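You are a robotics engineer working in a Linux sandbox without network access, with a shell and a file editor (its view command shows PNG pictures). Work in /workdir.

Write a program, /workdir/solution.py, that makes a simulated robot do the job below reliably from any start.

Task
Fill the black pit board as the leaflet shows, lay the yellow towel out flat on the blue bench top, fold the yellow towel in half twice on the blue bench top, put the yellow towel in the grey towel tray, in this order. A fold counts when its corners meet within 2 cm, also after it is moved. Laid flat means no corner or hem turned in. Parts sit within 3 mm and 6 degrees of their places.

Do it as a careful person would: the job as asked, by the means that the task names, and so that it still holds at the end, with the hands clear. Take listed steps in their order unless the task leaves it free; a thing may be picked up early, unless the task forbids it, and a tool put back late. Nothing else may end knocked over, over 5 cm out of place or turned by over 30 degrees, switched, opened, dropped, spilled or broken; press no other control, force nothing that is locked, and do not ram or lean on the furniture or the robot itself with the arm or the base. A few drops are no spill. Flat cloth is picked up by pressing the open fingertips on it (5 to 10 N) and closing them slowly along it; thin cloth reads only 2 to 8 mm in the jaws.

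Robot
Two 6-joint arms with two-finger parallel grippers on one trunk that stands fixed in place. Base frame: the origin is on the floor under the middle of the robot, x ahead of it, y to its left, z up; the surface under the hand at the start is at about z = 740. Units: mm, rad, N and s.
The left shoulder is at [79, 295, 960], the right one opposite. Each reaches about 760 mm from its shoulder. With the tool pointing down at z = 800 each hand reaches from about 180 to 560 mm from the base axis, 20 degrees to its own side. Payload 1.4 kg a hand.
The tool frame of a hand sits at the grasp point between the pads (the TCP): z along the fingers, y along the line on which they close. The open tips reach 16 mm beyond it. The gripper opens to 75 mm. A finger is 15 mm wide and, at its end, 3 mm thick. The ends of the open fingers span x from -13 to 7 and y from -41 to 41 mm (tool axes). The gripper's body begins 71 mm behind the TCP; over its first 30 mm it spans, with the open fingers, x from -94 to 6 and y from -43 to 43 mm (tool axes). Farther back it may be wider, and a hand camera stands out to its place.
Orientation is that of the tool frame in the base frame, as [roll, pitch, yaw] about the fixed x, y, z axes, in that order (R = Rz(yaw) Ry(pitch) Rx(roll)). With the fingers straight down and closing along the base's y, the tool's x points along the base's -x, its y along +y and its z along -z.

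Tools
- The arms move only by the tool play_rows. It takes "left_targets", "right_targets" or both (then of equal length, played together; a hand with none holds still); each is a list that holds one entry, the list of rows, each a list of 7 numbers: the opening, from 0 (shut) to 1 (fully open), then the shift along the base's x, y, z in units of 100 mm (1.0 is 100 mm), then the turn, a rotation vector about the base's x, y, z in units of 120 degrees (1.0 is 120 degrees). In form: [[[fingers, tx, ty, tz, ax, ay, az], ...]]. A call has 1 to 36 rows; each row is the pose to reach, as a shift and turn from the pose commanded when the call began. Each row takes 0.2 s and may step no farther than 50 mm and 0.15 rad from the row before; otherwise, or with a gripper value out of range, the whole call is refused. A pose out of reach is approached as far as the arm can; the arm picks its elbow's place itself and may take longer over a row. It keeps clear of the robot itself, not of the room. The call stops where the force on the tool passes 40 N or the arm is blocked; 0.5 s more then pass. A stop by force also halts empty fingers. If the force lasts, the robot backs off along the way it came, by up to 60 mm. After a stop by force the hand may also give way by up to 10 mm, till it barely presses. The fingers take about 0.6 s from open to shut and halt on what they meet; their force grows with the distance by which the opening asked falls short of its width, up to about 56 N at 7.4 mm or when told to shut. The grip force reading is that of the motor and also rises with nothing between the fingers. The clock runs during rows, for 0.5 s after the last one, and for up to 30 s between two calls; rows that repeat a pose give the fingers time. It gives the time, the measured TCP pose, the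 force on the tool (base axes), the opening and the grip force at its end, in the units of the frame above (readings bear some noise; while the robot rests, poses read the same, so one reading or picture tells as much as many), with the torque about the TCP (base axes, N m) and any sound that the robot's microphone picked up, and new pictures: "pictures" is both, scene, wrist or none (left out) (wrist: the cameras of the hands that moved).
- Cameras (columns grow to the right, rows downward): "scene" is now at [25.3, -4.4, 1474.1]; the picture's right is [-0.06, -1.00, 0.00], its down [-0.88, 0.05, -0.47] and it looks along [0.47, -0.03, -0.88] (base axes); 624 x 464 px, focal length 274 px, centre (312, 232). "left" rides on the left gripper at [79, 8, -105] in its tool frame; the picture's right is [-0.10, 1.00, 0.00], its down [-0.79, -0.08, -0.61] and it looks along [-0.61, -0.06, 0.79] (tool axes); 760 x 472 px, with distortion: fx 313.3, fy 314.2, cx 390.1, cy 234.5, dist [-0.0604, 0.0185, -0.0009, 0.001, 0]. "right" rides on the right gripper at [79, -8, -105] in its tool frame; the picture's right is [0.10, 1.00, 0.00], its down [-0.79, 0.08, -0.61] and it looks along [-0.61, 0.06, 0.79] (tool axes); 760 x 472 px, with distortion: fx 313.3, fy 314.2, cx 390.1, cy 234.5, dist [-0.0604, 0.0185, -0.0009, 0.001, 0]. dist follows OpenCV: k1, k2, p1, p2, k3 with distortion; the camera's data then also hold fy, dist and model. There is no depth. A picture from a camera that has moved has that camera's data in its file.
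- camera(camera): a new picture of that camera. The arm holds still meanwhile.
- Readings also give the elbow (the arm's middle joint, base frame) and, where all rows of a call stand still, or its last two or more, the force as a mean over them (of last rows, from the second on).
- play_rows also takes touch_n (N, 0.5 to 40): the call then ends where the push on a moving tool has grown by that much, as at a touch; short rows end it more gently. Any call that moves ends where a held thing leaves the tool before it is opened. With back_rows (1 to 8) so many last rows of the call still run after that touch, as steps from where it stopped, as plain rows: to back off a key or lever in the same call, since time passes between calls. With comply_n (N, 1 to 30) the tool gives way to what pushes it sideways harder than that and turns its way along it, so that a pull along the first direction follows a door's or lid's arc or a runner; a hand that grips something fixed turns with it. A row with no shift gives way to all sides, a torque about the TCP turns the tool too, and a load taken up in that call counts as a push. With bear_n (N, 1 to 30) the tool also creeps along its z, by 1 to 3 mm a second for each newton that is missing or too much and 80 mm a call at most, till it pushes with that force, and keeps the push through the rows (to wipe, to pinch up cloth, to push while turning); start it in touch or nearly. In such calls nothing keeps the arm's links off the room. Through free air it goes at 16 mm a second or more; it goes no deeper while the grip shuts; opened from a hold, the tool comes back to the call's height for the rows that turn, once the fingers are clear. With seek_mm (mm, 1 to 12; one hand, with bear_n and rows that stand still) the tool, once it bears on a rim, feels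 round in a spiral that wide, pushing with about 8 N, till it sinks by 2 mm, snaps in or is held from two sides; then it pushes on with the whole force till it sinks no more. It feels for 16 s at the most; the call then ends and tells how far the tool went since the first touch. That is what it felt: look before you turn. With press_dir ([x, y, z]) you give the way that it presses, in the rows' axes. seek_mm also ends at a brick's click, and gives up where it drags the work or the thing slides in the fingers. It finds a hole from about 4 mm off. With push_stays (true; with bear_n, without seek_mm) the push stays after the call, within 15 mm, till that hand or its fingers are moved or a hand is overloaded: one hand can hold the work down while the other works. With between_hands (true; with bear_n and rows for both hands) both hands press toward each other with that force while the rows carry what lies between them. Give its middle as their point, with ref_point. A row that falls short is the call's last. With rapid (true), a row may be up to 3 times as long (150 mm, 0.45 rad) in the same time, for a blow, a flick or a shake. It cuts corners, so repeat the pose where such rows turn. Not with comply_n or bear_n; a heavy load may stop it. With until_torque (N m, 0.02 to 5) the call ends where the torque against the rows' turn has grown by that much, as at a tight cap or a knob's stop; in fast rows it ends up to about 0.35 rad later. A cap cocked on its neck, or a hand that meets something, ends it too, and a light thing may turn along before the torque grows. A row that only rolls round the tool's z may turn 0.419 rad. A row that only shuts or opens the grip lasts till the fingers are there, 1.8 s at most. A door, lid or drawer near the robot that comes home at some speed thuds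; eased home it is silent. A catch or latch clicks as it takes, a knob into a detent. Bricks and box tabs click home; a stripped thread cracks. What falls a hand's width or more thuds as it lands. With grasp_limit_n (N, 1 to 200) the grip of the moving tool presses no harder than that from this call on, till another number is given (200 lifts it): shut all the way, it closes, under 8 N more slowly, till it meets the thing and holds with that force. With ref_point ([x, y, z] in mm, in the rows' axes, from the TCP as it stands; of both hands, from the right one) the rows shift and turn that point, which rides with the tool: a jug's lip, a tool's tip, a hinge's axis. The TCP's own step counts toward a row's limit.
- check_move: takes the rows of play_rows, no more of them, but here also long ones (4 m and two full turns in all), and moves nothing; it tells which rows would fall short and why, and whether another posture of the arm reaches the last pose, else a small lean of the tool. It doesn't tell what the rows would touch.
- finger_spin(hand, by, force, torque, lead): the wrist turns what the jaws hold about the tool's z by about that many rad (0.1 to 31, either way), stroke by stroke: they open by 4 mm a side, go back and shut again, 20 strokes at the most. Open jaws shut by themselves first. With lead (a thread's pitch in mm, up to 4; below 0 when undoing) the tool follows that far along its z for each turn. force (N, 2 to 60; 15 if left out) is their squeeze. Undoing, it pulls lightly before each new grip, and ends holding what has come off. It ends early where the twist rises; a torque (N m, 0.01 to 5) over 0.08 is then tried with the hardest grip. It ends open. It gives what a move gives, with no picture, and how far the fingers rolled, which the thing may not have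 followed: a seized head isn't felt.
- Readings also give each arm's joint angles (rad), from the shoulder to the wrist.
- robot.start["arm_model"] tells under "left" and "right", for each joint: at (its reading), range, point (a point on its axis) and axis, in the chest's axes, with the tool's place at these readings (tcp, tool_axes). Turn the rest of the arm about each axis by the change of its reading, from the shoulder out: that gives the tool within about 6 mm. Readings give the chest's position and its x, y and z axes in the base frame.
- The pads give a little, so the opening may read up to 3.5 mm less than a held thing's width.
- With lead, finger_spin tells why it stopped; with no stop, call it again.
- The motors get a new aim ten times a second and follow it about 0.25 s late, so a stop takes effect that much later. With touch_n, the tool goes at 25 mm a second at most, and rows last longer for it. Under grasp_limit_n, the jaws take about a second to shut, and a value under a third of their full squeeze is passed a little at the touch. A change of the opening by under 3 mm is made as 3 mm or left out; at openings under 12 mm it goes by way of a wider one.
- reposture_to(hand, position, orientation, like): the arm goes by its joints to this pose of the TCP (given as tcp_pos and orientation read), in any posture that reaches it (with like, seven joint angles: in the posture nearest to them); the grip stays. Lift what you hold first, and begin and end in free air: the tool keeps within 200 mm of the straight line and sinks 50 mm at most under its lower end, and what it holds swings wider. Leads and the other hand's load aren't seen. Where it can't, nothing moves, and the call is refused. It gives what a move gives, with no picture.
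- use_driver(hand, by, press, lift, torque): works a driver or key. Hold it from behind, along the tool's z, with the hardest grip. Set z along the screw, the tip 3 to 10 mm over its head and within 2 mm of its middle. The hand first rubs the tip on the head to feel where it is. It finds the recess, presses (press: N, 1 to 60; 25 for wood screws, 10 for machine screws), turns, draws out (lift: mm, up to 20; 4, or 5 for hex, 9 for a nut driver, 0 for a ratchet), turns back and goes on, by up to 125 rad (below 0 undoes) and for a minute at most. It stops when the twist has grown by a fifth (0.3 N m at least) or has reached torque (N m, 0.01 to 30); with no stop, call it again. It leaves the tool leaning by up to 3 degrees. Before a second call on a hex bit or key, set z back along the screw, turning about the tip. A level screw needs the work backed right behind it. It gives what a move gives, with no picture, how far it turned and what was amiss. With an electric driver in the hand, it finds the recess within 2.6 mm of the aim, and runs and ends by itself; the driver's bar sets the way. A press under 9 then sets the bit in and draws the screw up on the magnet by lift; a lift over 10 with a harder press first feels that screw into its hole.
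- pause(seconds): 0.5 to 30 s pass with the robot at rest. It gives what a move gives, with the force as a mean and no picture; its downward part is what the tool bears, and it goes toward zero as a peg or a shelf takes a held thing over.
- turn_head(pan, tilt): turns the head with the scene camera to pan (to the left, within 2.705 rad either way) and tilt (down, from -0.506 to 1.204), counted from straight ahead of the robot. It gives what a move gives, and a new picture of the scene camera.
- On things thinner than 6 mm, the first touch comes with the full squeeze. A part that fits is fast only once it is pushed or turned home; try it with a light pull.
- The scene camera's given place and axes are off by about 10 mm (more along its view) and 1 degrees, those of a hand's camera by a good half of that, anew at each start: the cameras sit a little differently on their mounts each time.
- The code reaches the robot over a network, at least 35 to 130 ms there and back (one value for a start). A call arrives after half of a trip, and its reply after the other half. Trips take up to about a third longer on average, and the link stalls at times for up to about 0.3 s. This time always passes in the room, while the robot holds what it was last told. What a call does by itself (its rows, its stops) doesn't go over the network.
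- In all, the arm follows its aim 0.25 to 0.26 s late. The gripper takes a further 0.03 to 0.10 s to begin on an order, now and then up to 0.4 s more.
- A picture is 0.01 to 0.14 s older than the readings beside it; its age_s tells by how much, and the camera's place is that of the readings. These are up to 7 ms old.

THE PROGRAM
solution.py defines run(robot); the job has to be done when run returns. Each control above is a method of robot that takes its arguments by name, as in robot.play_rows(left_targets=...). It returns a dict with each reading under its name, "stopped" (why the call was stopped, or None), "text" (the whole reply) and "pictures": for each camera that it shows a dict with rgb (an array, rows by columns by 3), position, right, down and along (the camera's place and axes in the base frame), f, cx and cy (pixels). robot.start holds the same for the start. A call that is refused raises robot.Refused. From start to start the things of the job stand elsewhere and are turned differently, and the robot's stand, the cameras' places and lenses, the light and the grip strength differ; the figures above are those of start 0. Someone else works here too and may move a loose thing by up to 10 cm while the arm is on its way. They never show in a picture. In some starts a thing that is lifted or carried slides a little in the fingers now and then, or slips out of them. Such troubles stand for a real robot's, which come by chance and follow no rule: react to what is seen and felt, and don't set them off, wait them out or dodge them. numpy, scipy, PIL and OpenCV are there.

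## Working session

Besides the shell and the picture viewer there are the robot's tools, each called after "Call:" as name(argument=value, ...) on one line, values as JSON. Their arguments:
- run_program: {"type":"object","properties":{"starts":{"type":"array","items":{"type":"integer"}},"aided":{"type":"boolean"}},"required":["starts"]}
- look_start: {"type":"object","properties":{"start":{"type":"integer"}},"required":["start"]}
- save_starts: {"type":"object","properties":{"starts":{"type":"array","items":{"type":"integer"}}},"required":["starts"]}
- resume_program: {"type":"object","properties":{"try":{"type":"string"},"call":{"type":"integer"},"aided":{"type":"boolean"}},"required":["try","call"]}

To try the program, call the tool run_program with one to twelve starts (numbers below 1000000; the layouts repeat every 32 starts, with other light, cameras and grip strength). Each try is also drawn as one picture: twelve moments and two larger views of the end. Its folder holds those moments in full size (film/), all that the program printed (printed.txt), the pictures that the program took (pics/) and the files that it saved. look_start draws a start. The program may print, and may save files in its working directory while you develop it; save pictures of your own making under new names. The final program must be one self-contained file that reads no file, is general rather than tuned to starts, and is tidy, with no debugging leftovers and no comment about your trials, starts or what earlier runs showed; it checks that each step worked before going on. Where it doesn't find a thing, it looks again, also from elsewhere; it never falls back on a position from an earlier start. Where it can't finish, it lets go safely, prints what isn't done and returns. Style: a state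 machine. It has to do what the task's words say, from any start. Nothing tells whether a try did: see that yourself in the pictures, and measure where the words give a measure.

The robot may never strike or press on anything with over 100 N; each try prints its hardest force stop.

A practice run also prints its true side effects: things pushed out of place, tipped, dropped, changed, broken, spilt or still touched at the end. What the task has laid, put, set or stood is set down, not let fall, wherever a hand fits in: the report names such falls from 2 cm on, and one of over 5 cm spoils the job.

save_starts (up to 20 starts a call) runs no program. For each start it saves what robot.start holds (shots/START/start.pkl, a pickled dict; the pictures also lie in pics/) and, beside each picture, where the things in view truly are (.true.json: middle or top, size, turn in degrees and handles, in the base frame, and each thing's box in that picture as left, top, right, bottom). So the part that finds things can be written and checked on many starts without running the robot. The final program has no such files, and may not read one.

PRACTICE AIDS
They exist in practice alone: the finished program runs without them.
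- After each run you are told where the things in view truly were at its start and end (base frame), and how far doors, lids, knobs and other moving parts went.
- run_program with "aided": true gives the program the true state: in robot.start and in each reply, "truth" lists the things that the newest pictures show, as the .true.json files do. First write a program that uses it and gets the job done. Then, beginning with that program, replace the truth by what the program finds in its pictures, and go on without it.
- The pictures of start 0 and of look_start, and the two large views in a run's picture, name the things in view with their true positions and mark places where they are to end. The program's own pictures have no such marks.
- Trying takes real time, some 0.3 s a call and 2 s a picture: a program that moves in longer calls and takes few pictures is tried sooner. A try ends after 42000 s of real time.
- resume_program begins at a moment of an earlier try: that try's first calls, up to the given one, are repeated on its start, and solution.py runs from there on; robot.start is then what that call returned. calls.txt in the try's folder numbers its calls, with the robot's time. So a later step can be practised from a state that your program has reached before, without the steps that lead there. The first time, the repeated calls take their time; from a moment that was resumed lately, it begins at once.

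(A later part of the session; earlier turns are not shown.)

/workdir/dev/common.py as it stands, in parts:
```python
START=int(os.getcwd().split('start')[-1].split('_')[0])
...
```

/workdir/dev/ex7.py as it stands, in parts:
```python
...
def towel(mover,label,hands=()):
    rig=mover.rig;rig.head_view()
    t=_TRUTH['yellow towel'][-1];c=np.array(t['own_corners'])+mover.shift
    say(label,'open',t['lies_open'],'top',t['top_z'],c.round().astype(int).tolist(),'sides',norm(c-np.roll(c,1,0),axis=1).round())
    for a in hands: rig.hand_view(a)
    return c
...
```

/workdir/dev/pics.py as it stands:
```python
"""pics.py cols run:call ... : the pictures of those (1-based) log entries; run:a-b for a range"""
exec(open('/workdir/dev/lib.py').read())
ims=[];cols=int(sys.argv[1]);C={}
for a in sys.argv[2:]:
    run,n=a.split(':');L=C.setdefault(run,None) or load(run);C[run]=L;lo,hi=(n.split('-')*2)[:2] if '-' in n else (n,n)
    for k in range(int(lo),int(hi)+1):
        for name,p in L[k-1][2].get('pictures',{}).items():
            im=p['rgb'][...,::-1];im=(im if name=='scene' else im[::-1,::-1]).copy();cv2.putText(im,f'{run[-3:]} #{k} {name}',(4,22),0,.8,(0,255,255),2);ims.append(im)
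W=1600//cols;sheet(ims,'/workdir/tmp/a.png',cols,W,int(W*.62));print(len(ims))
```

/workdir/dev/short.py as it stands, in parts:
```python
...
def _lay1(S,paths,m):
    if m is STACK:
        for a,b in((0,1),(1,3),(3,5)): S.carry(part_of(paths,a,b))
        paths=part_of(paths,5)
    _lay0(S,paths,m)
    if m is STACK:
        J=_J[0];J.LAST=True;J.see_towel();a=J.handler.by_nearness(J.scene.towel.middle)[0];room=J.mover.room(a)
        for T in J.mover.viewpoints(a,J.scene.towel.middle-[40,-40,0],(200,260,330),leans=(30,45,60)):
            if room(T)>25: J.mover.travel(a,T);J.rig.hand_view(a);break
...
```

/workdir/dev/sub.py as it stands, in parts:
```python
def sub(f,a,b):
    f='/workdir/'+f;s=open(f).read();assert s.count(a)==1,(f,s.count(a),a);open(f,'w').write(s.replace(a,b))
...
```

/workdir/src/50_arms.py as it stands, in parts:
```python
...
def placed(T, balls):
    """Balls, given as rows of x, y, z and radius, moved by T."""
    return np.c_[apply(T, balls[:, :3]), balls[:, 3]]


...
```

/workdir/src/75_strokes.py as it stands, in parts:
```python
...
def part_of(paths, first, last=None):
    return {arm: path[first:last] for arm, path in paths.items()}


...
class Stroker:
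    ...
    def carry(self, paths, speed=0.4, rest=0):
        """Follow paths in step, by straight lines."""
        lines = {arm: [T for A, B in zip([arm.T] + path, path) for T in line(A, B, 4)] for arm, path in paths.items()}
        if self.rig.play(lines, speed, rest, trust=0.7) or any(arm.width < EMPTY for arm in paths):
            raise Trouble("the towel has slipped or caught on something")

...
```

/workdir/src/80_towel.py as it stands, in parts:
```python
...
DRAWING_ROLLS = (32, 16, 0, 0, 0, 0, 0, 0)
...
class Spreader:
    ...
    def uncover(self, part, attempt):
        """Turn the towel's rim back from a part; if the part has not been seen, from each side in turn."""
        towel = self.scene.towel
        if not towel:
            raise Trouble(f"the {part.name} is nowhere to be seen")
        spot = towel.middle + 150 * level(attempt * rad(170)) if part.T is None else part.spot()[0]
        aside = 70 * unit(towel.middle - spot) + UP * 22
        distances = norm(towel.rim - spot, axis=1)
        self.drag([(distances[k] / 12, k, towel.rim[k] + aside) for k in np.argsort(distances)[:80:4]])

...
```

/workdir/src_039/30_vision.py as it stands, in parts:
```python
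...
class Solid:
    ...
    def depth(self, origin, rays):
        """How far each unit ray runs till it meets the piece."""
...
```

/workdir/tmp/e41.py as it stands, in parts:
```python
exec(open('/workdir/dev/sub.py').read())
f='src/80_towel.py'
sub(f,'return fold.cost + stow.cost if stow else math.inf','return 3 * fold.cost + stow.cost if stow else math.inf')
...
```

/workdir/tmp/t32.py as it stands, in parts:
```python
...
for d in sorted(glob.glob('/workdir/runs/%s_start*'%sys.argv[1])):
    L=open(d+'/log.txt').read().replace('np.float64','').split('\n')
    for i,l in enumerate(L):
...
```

```bash
cd /workdir; cat src/45_finding.py | sed -n 1,251p
```

```text
# ---------------------------------------------------------------- finding things on the bench

TONE_WEIGHTS = np.array([0.7, 1.0, 1.0], np.float32)


def unhidden(view, things):
    """The mask of the pixels in which none of the things stands before the bench."""
    v, u = np.mgrid[1 : view.size[1] : 3, 1 : view.size[0] : 3]
    rays = view.rays(np.dstack([u, v])).reshape(-1, 3)
    free = (np.isinf(first_hit(things, view.eye, rays)[0]) & (rays[:, 2] < -0.2)).reshape(u.shape)
    free = cv2.erode(free.astype(np.float32), np.ones((3, 3)))
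    return cv2.resize(free, tuple(view.size), interpolation=cv2.INTER_LINEAR)


def bench_tone(view, free):
    """The tone of the bench top in this picture."""
    grid = np.mgrid[300:820:8, -460:420:8, 0:1].reshape(3, -1).T + [0, 0, BENCH]
    uv = view.project(grid)
    uv = uv[view.shows(uv) & ((grid - view.eye) @ view.T[:3, 2] > 30)].round().astype(int)
    tones = view.tones[uv[:, 1], uv[:, 0]][free[uv[:, 1], uv[:, 0]] > 0.5]
    blueness = tones[:, 2] - tones[:, 1]
    if len(tones) < 50:
        return tone(BENCH_BLUE)
    return np.median(tones[abs(blueness - np.percentile(blueness, 85)) < 0.06], axis=0)


class Plan:
    """What a picture shows of a level rectangle, seen from straight above: x runs down the rows, y along them."""

    def __init__(self, view, low, high, z, cell):
        self.low, self.z, self.cell = np.array(low[:2], float), z, cell
        x, y = np.mgrid[low[0] : high[0] : cell, low[1] : high[1] : cell]
        self.points = np.dstack([x, y, np.full(x.shape, z)])
        self.uv = view.project(self.points)
        self.seen = view.shows(self.uv, 1) & ((self.points - view.eye) @ view.T[:3, 2] > 30)
        self.view = view

    def of(self, image):
        return self.view.sample(image, self.uv)

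    def point(self, row, column):
        return np.r_[self.low + self.cell * np.array([row, column]), self.z]


def stencil(thing, turn, cell):
    """How a thing differs from the bench when seen from above, and the cells that count."""
    n = int(thing.radius / cell) + 4
    x, y = np.mgrid[-n : n + 1, -n : n + 1] * cell
    eye = np.array([0, 0, BENCH + 5000])
    rays = unit(np.dstack([x, y, np.full(x.shape, BENCH)]).reshape(-1, 3) - eye)
    tones = first_hit([(thing.solids, thing.at([0, 0], turn))], eye, rays)[2].reshape(x.shape + (3,))
    window = cv2.dilate((~np.isnan(tones[..., 0])).astype(np.float32), np.ones((5, 5)))
    difference = np.nan_to_num(tones - tone(BENCH_BLUE)).astype(np.float32) * TONE_WEIGHTS
    return cv2.GaussianBlur(difference, (0, 0), 0.8), window


def likely_spots(view, thing, free, low, high, count=4):
    """Resting poses at which the colours match a thing's; (score, pose) pairs, the best first."""
    cell = 6.0 if thing.radius > 100 else 3.0
    rim = thing.radius + 5 * cell
    plan = Plan(view, np.array(low[:2]) - rim, np.array(high[:2]) + rim, BENCH + thing.height / 2, cell)
    towel = cv2.dilate(cv2.erode(yellow(view).astype(np.float32), np.ones((5, 5))), np.ones((11, 11)))
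    valid = (plan.of(free * (towel < 0.5)) > 0.5) * plan.seen.astype(np.float32)
    found = (plan.of(view.tones) - bench_tone(view, free)).astype(np.float32) * TONE_WEIGHTS * valid[..., None]
    power = (found**2).sum(2)
    turns = [0.0] if thing.radius < 30 else np.arange(0, thing.period - 0.01, rad(10))
    scores = []
    for turn in turns:
        wanted, window = stencil(thing, turn, cell)
        own = (wanted**2).sum(2)
        common = cv2.matchTemplate(found, wanted, cv2.TM_CCORR)
        total = cv2.matchTemplate(np.dstack([power, valid]), np.dstack([window, own]), cv2.TM_CCORR)
        scores.append(2 * common / (total + 0.3 * own.sum()))
    best, which = np.max(scores, axis=0), np.argmax(scores, axis=0)
    half, spots = len(window) // 2, []
    for _ in range(count):
        row, column = np.unravel_index(best.argmax(), best.shape)
        if best[row, column] > 0.25:
            spots.append((best[row, column], thing.at(plan.point(row + half, column + half), turns[which[row, column]])))
        cv2.circle(best, (int(column), int(row)), int(min(thing.radius * 1.5, 50) / cell), 0, -1)
    return spots


def merit(fit):
    return fit.share * math.sqrt(fit.count)


def fit_at_rest(view, thing, rest, place, turns, count):
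    """Fit a thing in one of its resting poses near a place, starting from the best `count` of some turns."""
    solids, centre, fits = [moved(solid, rest) for solid in thing.solids], thing.middle(rest), []
    reach = min(60, (32 if isinstance(thing, Pen) else 14) * view.focal[0] / norm(place - view.eye))
    feet = [pose(place, rz(turn)) for turn in turns]
    for _, foot in slide(view, solids, feet, reach, BENCH_BLUE)[:count] or [(0, feet[0])]:
        middle = view.on_plane(view.project(apply(foot, centre)), BENCH + centre[2])
        start = pose(at_height(middle, BENCH), rz(bearing(foot[:3, 0])))
        spread = [15, 15, 1 if isinstance(thing, Pen) else 2, 0.7, 0.7, 15]
        fits.append(Fit([view], solids, start, spread, reaches=(6, 4, 3, 2), behind=BENCH_BLUE))
        fits[-1].T = fits[-1].T @ rest
    return max(fits, key=merit)


def resting_fit(view, thing, T):
    """Fit a thing that rests on the bench near T; a pen may lie the other way round, a ring may have fallen over."""
    (place, turn), usual, near = thing.spot(T), thing.rests[0], np.radians([0, -4, 4])
    if isinstance(thing, Pen):
        ways = [(place, turn)] + [(place - shift * level(turn), turn + math.pi) for shift in (0, 28)]
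        return max((fit_at_rest(view, thing, usual, p, t + near, 2) for p, t in ways), key=merit)
    if not isinstance(thing, Ring):
        return fit_at_rest(view, thing, usual, place, turn + near, 3)
    turns = turn + np.arange(0, thing.period - 0.01, rad(15))
    upright = fit_at_rest(view, thing, usual, place, turns, 3)
    if upright.share > 0.85 and thing.rest(T) is usual:
        return upright
    ways = zip(thing.rests[1:], (turns, turn + np.radians(range(0, 360, 20))))
    fallen = max((fit_at_rest(view, thing, rest, place, turns, 3) for rest, turns in ways), key=merit)
    return fallen if fallen.share > 0.65 and fallen.count > 25 and merit(fallen) > 1.1 * merit(upright) else upright


def deck_offset(view):
    """How far from its place the robot's deck shows. The bench's edge can pass for its rim, but lies farther out."""
    spread, reaches = [15, 12, 0.1, 0.03, 0.03, 0.03], (10, 8, 5, 3, 2)
    guesses = itertools.product((0, -25, 25), ((110, 110, 110), (40, 25, 20)))
    fits = [Fit([view], DECK, pose([x, 0, 0]), spread, pose(), reaches, floor) for x, floor in guesses]
    fits = [fit for fit in fits if fit.count > 35]
    if not fits:
        return np.zeros(3)
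    nearest, clearest = min(fits, key=lambda fit: fit.T[0, 3] - fit.count / 30), max(fits, key=lambda fit: fit.count)
    return np.array([nearest.T[0, 3], clearest.T[1, 3], 0])


class Scene:
    """What is known of the bench and the things on it."""

    def __init__(self):
        self.bench, self.leaflet = Thing("bench", BENCH_TOP), Thing("leaflet", leaflet_solids())
        self.board, self.tray = Thing("pit board", board_solids()), Thing("tray", tray_solids(), 180)
        self.towel, self.heap, self.parts = None, None, kit()
        self.tray_home, self.tray_touched = None, False

    def seated(self):
        return [part for part in self.parts if part.seat is not None]

    def things(self, *but):
        """All that has been seen, as (solids, pose) pairs."""
        for part in self.seated():
            part.T = self.board.T @ part.seat
        known = [self.board, self.tray, self.leaflet, self.heap, *self.parts]
        return [(DECK, pose())] + [(t.solids, t.T) for t in known if t and t.T is not None and t not in but]

    def obstacles(self, *but):
        walls = [] if self.bench.T is None else [(WALLS, self.bench.T)]
        things = [(TRAY_WALLS if solids is self.tray.solids else solids, T) for solids, T in self.things(*but)]
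        return things + [(PLATFORM + HEAD_POLE, pose())] + walls

    def covers(self, part):
        """Whether the towel lies on a part or against it."""
        return self.towel and any(self.towel.depth(ball) > -ball[3] - 6 for ball in placed(part.T, part.balls))

    def note_tray(self, T):
        """Take note of the tray's pose. Its home goes along with it, unless it was the robot that moved it."""
        if not self.tray_touched:
            self.tray_home = T[:3, 3] + (0 if self.tray_home is None else self.way_home())
        self.tray.T, self.tray_touched = T, False

    def way_home(self):
        return at_height(self.tray_home - self.tray.T[:3, 3], 0)

    def bounds(self):
        return self.bench.T[:2, 3] - BENCH_HALF, self.bench.T[:2, 3] + BENCH_HALF

    def open_bench(self, view, *but):
        """The mask of the pixels that should show bare bench."""
        free = unhidden(view, view.things + self.things(*but))
        v, u = np.mgrid[1 : view.size[1] : 3, 1 : view.size[0] : 3]
        on_top = (abs(view.on_plane(np.dstack([u, v]), BENCH) - self.bench.T[:3, 3])[..., :2] < BENCH_HALF).all(2)
        return free * cv2.resize(cv2.erode(on_top.astype(np.float32), np.ones((3, 3))), tuple(view.size))

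    def find_bench(self, view):
        """Find the bench top; gives the view's pose, set right by that level rectangle and the robot's deck."""
        bare, view = view.among([(SHOULDERS, pose())]), view.among(self.things() + [(PLATFORM, pose())])
        free = unhidden(view, view.things)
        blue = norm((view.tones - bench_tone(view, free))[..., 1:], axis=2) < 0.13
        mask = cv2.morphologyEx((blue & (free > 0.5)).astype(np.uint8), cv2.MORPH_OPEN, np.ones((5, 5)))
        rim = max(cv2.findContours(mask, cv2.RETR_EXTERNAL, cv2.CHAIN_APPROX_NONE)[0], key=len, default=[])
        if len(rim) < 400:
            raise Trouble("the bench top is not to be seen")
        hull, cut = cv2.convexHull(rim), cv2.erode(free, np.ones((21, 21)), borderValue=0) < 0.5
        outer = [p for p in rim[:, 0].tolist() if cv2.pointPolygonTest(hull, p, True) < 1.5 and not cut[p[1], p[0]]]
        rays, seen = view.rays(outer), view.on_plane(rim[:, 0], BENCH)
        guess = pose([seen[:, 0].max() - BENCH_HALF[0], (seen[:, 1].max() + seen[:, 1].min()) / 2, BENCH])

        def misses(d):
            T = nudged(guess, d)
            eye, along = apply(inv(T), view.eye), rays @ T[:3, :3]
            outside = (abs(eye - along * eye[2] / along[:, 2:])[:, :2] - BENCH_HALF).max(1)
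            return np.r_[outside / 3, d[2] / 10, d[3:] / rad(0.5)]

        rough = nudged(guess, least_squares(misses, np.zeros(6), loss="soft_l1", x_scale="jac").x)
        fit = Fit([view], BENCH_TOP, rough, [5, 5, 5, 0.3, 0.3, 0.3], reaches=(3, 2), behind=(120, 120, 120))
        levelled = pose(UP * BENCH) @ inv(fit.T) @ view.T
        if fit.share < 0.4 or abs(levelled[2, 3] - view.eye[2]) > 55:
            raise Trouble("the bench's edges are unclear")
        bare.T = pose(at_height(view.eye, levelled[2, 3]), levelled[:3, :3])
        T = shifted(bare.T, -deck_offset(bare))
        self.bench.T = pose(at_height(T[:3, 3] - levelled[:3, 3], BENCH))
        return T

    def find(self, view, thing, near=None, within=130, least=0.6):
        """Look for a resting thing in a view, all over the bench or near a point; gives its outline's fit."""
        but = [thing, *self.seated()] if thing is self.board else [thing]
        low, high = self.bounds() if near is None else (near[:2] - within, near[:2] + within)
        spots = likely_spots(view, thing, self.open_bench(view, *but), low, high, 6 if thing is self.tray else 3)
        if near is not None:
            spots.sort(key=lambda spot: norm(thing.spot(spot[1])[0] - near) / 400 - spot[0])
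        turns = (0, math.pi / 2) if thing is self.tray else (0,)
        for _, T in spots:
            fits = [resting_fit(view.among(self.things(*but)), thing, T @ pose(R=rz(turn))) for turn in turns]
            fit = max(fits, key=lambda fit: fit.share)
            if fit.share > least and fit.count > 20:
                return fit
        return None

    def find_leaflet(self, view):
        view, solids = view.among(self.things(self.leaflet)), self.leaflet.solids
        behind = self.board.spot()[0] + [250, 0, 0]
        guesses = [pose(behind + [0, y, 0], rz(rad(turn))) for y in (-160, 0, 160) for turn in (-8, 0, 8)]
        fit = resting_fit(view, self.leaflet, slide(view, solids, guesses, 50, BENCH_BLUE)[0][1])
        if fit.share < 0.4:
            raise Trouble("the leaflet is not to be seen")
        self.leaflet.T = fit.T

    def find_towel(self, view):
        """Note the towel's rim, and where it is in the way as a heap."""
        self.towel, self.heap = Patch.seen(view, *self.bounds()), None
        if self.towel:
            feet, top = np.array_split(self.towel.rim - self.towel.middle, 24), UP * 65
            sectors = [np.vstack([foot, foot + UP * 6, 0.55 * foot + top, 0 * top, top]) for foot in feet]
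            self.heap = Thing("towel", [Solid(sector) for sector in sectors])
            self.heap.T = pose(self.towel.middle)

    def glimpse(self, view, parts):
        """Note the likeliest place of each part; a closer look has to confirm it."""
        for part in parts:
            part.T = None
        free, taken = self.open_bench(view), []
        spots = [(*spot, part) for part in parts for spot in likely_spots(view, part, free, *self.bounds())]
        for score, T, part in sorted(spots, key=lambda spot: -spot[0]):
            balls = placed(T, part.balls)
            if score > 0.35 and part.T is None and all(gap_between(balls, other) > -8 for other in taken):
                part.T = T
                taken.append(balls)
```

```bash
cd /workdir; python dev/pics.py 3 039_start411:208-209 039_start411:226-227 039_start411:244-245 039_start411:262-263 039_start397:316-319 039_start397:408-411;  sed 's/np.float64//g; s/, /,/g; s/array//g' runs/039_start397/log.txt | awk '/>lay_out/{exit} {print}' | awk '/#409 hand_over/{f=1} f' | cut -c12-150 | grep -E 'lower|PRINT|pick|hand_over|seat \(.p|locate|put_aside' | head -40; grep -n "Pen(" -A3 src/40_models.py | head -40
```

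```text
6
#409 hand_over l w17.4 hold [22.6  0.  73.4] tilt -20.3
#423 lower ((32.3),([-1.4, 0. , 8.1]))
#436 lower ((32.4),([0.8,0.3,7.5]))
#447 lower ((33.8),([ 0.3,-1. , 5.3]))
#456 lower ((32.6),([ 0.8,-2. , 9. ]))
#467 lower ((32.7),([-1.6, 0.1, 9. ]))
#468 PRINT Setback: the pressure tester did not go home. 
#472 lower ((-0.7),([-0.1, 0.6, 0.2]))
#474 put_aside 
#479 locate ('pressure tester',(([349., 87.,747.]),(-0.0)),[352.0,75.0,747.0])
#486 pick r w11.1 hold [-25.4  -0.   24.1] tilt 69.8
#500 hand_over l w11.7 hold [23.2  0.  73.4] tilt -20.4
#513 lower ((33.6),([-0.2,-0.3, 5.5]))
#522 lower ((33.2),([ 0.1,-0.5, 9. ]))
#540 lower ((1.4),([-1.2, 1.4, 3.2]))
#544 seat ('pressure tester',(([ 2. ,-0.2,64. ]),0,[523.0,73.0,763.0],171.0),(0.84),[('red',(0.82)),('red',None),('blu',None),('blu',None),
175:class Pen(Thing):
176-    """A tool that stands in a tube; its z runs from its lower to its upper end, past two places to hold it."""
177-
178-    leeway = 14
--
201:        Pen("valve tool", valve_tool_solids(), 13, (14, 51), 0),
202:        Pen("paint marker", marker_solids(), 15, (28, 72), -38),
203:        Pen("pressure tester", tester_solids(), 12, (28, 68), 38),
204-    ]
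```

View /workdir/tmp/a.png

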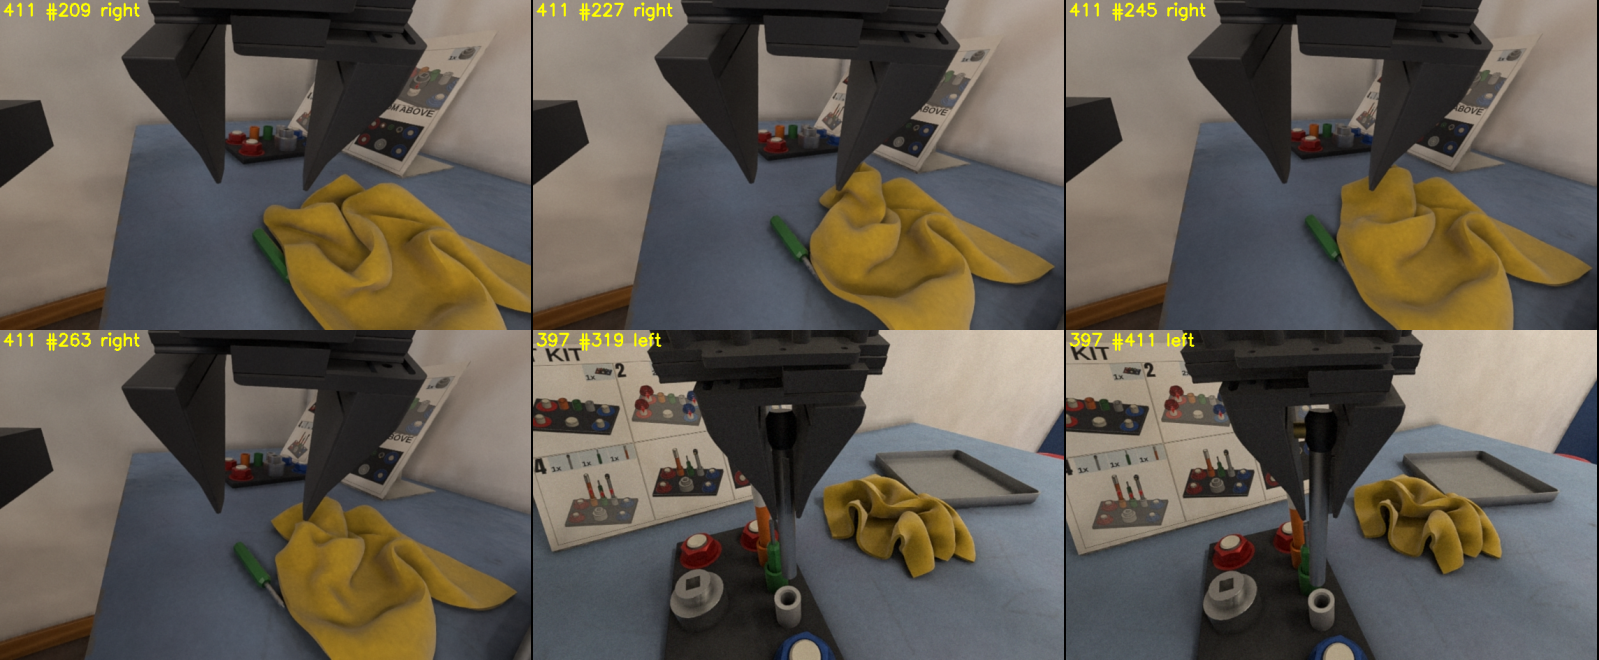

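```bash
cd /workdir; cat > tmp/e42.py <<'E'
exec(open('/workdir/dev/sub.py').read())
sub('src/40_models.py','    leeway = 14\n','    leeway = 17\n')
sub('src/45_finding.py','''"""Whether the towel lies on a part or against it."""
        return self.towel and any(self.towel.depth(ball) > -ball[3] - 6 for ball in placed(part.T, part.balls))''','''"""Whether the towel lies on a part."""
        return self.towel and any(self.towel.depth(ball) > 4 - ball[3] for ball in placed(part.T, part.balls))''')
sub('src/80_towel.py','aside = 70 * unit','aside = 100 * unit')
sub('dev/short.py','((0,1),(1,3),(3,5)): S.carry(part_of(paths,a,b))\n        paths=part_of(paths,5)','((0,1),(1,3),(3,5),(5,7)): S.carry(part_of(paths,a,b))\n        paths=part_of(paths,7)')
sub('dev/short.py','=11,8\n','=11,8\nif START%2==0: DRAWING_ROLLS=(32,10,-12,-12,-12,-12,-12,15)\n')
E
python tmp/e42.py; grep -n "self.balls" src/40_models.py; dev/build.sh dev/hook.py dev/common.py dev/towel_log.py dev/short.py; (timeout 500 python dev/mock_towel.py 438 >tmp/m1.txt 2>&1 & timeout 500 python dev/mock.py 419 > tmp/m2.txt 2>&1; wait); tail -3 tmp/m1.txt tmp/m2.txt; grep -E '>|PRINT|TROUBLE|shut' tmp/mock_start438/log.txt | cut -c1-170; grep -cE ' seat ' tmp/mock_start419/log.txt; grep -E 'PRINT' tmp/mock_start419/log.txt | head -3
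```

```text
168:        self.balls = np.c_[centres, np.full(16, 10)]
186:        self.balls = np.array([[0, 0, z, width / 2] for z in np.linspace(width / 2, self.length - 6, 12)])
   0   3.5 #1 >lay_out area 0.409 sides [167 255 197 157] flaw 23 q01 [[465,113],[406,-44]]
  31  21.4 #10 >lay_out area 0.409 sides [167 255 197 157] flaw 23 q01 [[465,113],[406,-44]]
  34  36.3 #19 shut CORNER [('r', [636, -44], '19/42/9', '45/35/-7', 'miss', [0, 0, -6], [-16, -7, -9], 4), ('l', [531, 103], '-17/25/-9', '-80/25/4', 'miss', [0, 0, -4],
  46  56.7 #29 >fold area 1.000 sides [296 296 296 296] flaw 2 q01 [[264,80],[315,-211]]
  51  71.4 #38 shut HEM [('l', [298, 65], '-80/15/9', '-80/15/27', 'miss', [0, 0, -3], [-8, 7, -6], 4), ('r', [342, -185], '100/15/-9', '100/15/-27', 'miss', [0, 0, -3], 
  54  89.7 #51 >fold_again area 0.500 sides [296 148 296 148] flaw 1 q01 [[323,90],[374,-201]]
  55 100.3 #58 shut END [('r', [446, -157], '10/42/9', '10/42/-35', 'miss', [0, 0, -6], [-16, -5, -9], 7)] was 
  58 114.6 #65 >stow area 0.250 sides [148 148 148 148] flaw 1 q01 [[323,90],[348,-55]]
  59 132.7 #74 >stow area 0.250 sides [148 148 148 148] flaw 1 q01 [[323,90],[348,-55]]
  60 143.3 #81 shut STACK [('r', [421, -4], '10/15/15', '-7/15/15', 'miss', [0, 0, -7], [-9, -8, -10], 10)] was 
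  70 163.0 #96 >stow area 0.250 sides [148 148 148 148] flaw 1 q01 [[323,90],[348,-55]]
  73 169.8 #99 >put_tray_back area 0.257 sides [150 150 150 150] flaw 1 q01 [[406,-163],[387,-312]]
  73 170.7 #100 PRINT The board is filled, and the folded towel lies in the tray. 
8tail: option used in invalid context -- 3
```

```bash
cd /workdir; tail -n 2 tmp/m2.txt; cp -r src src_040
```

```text
(no output)
```

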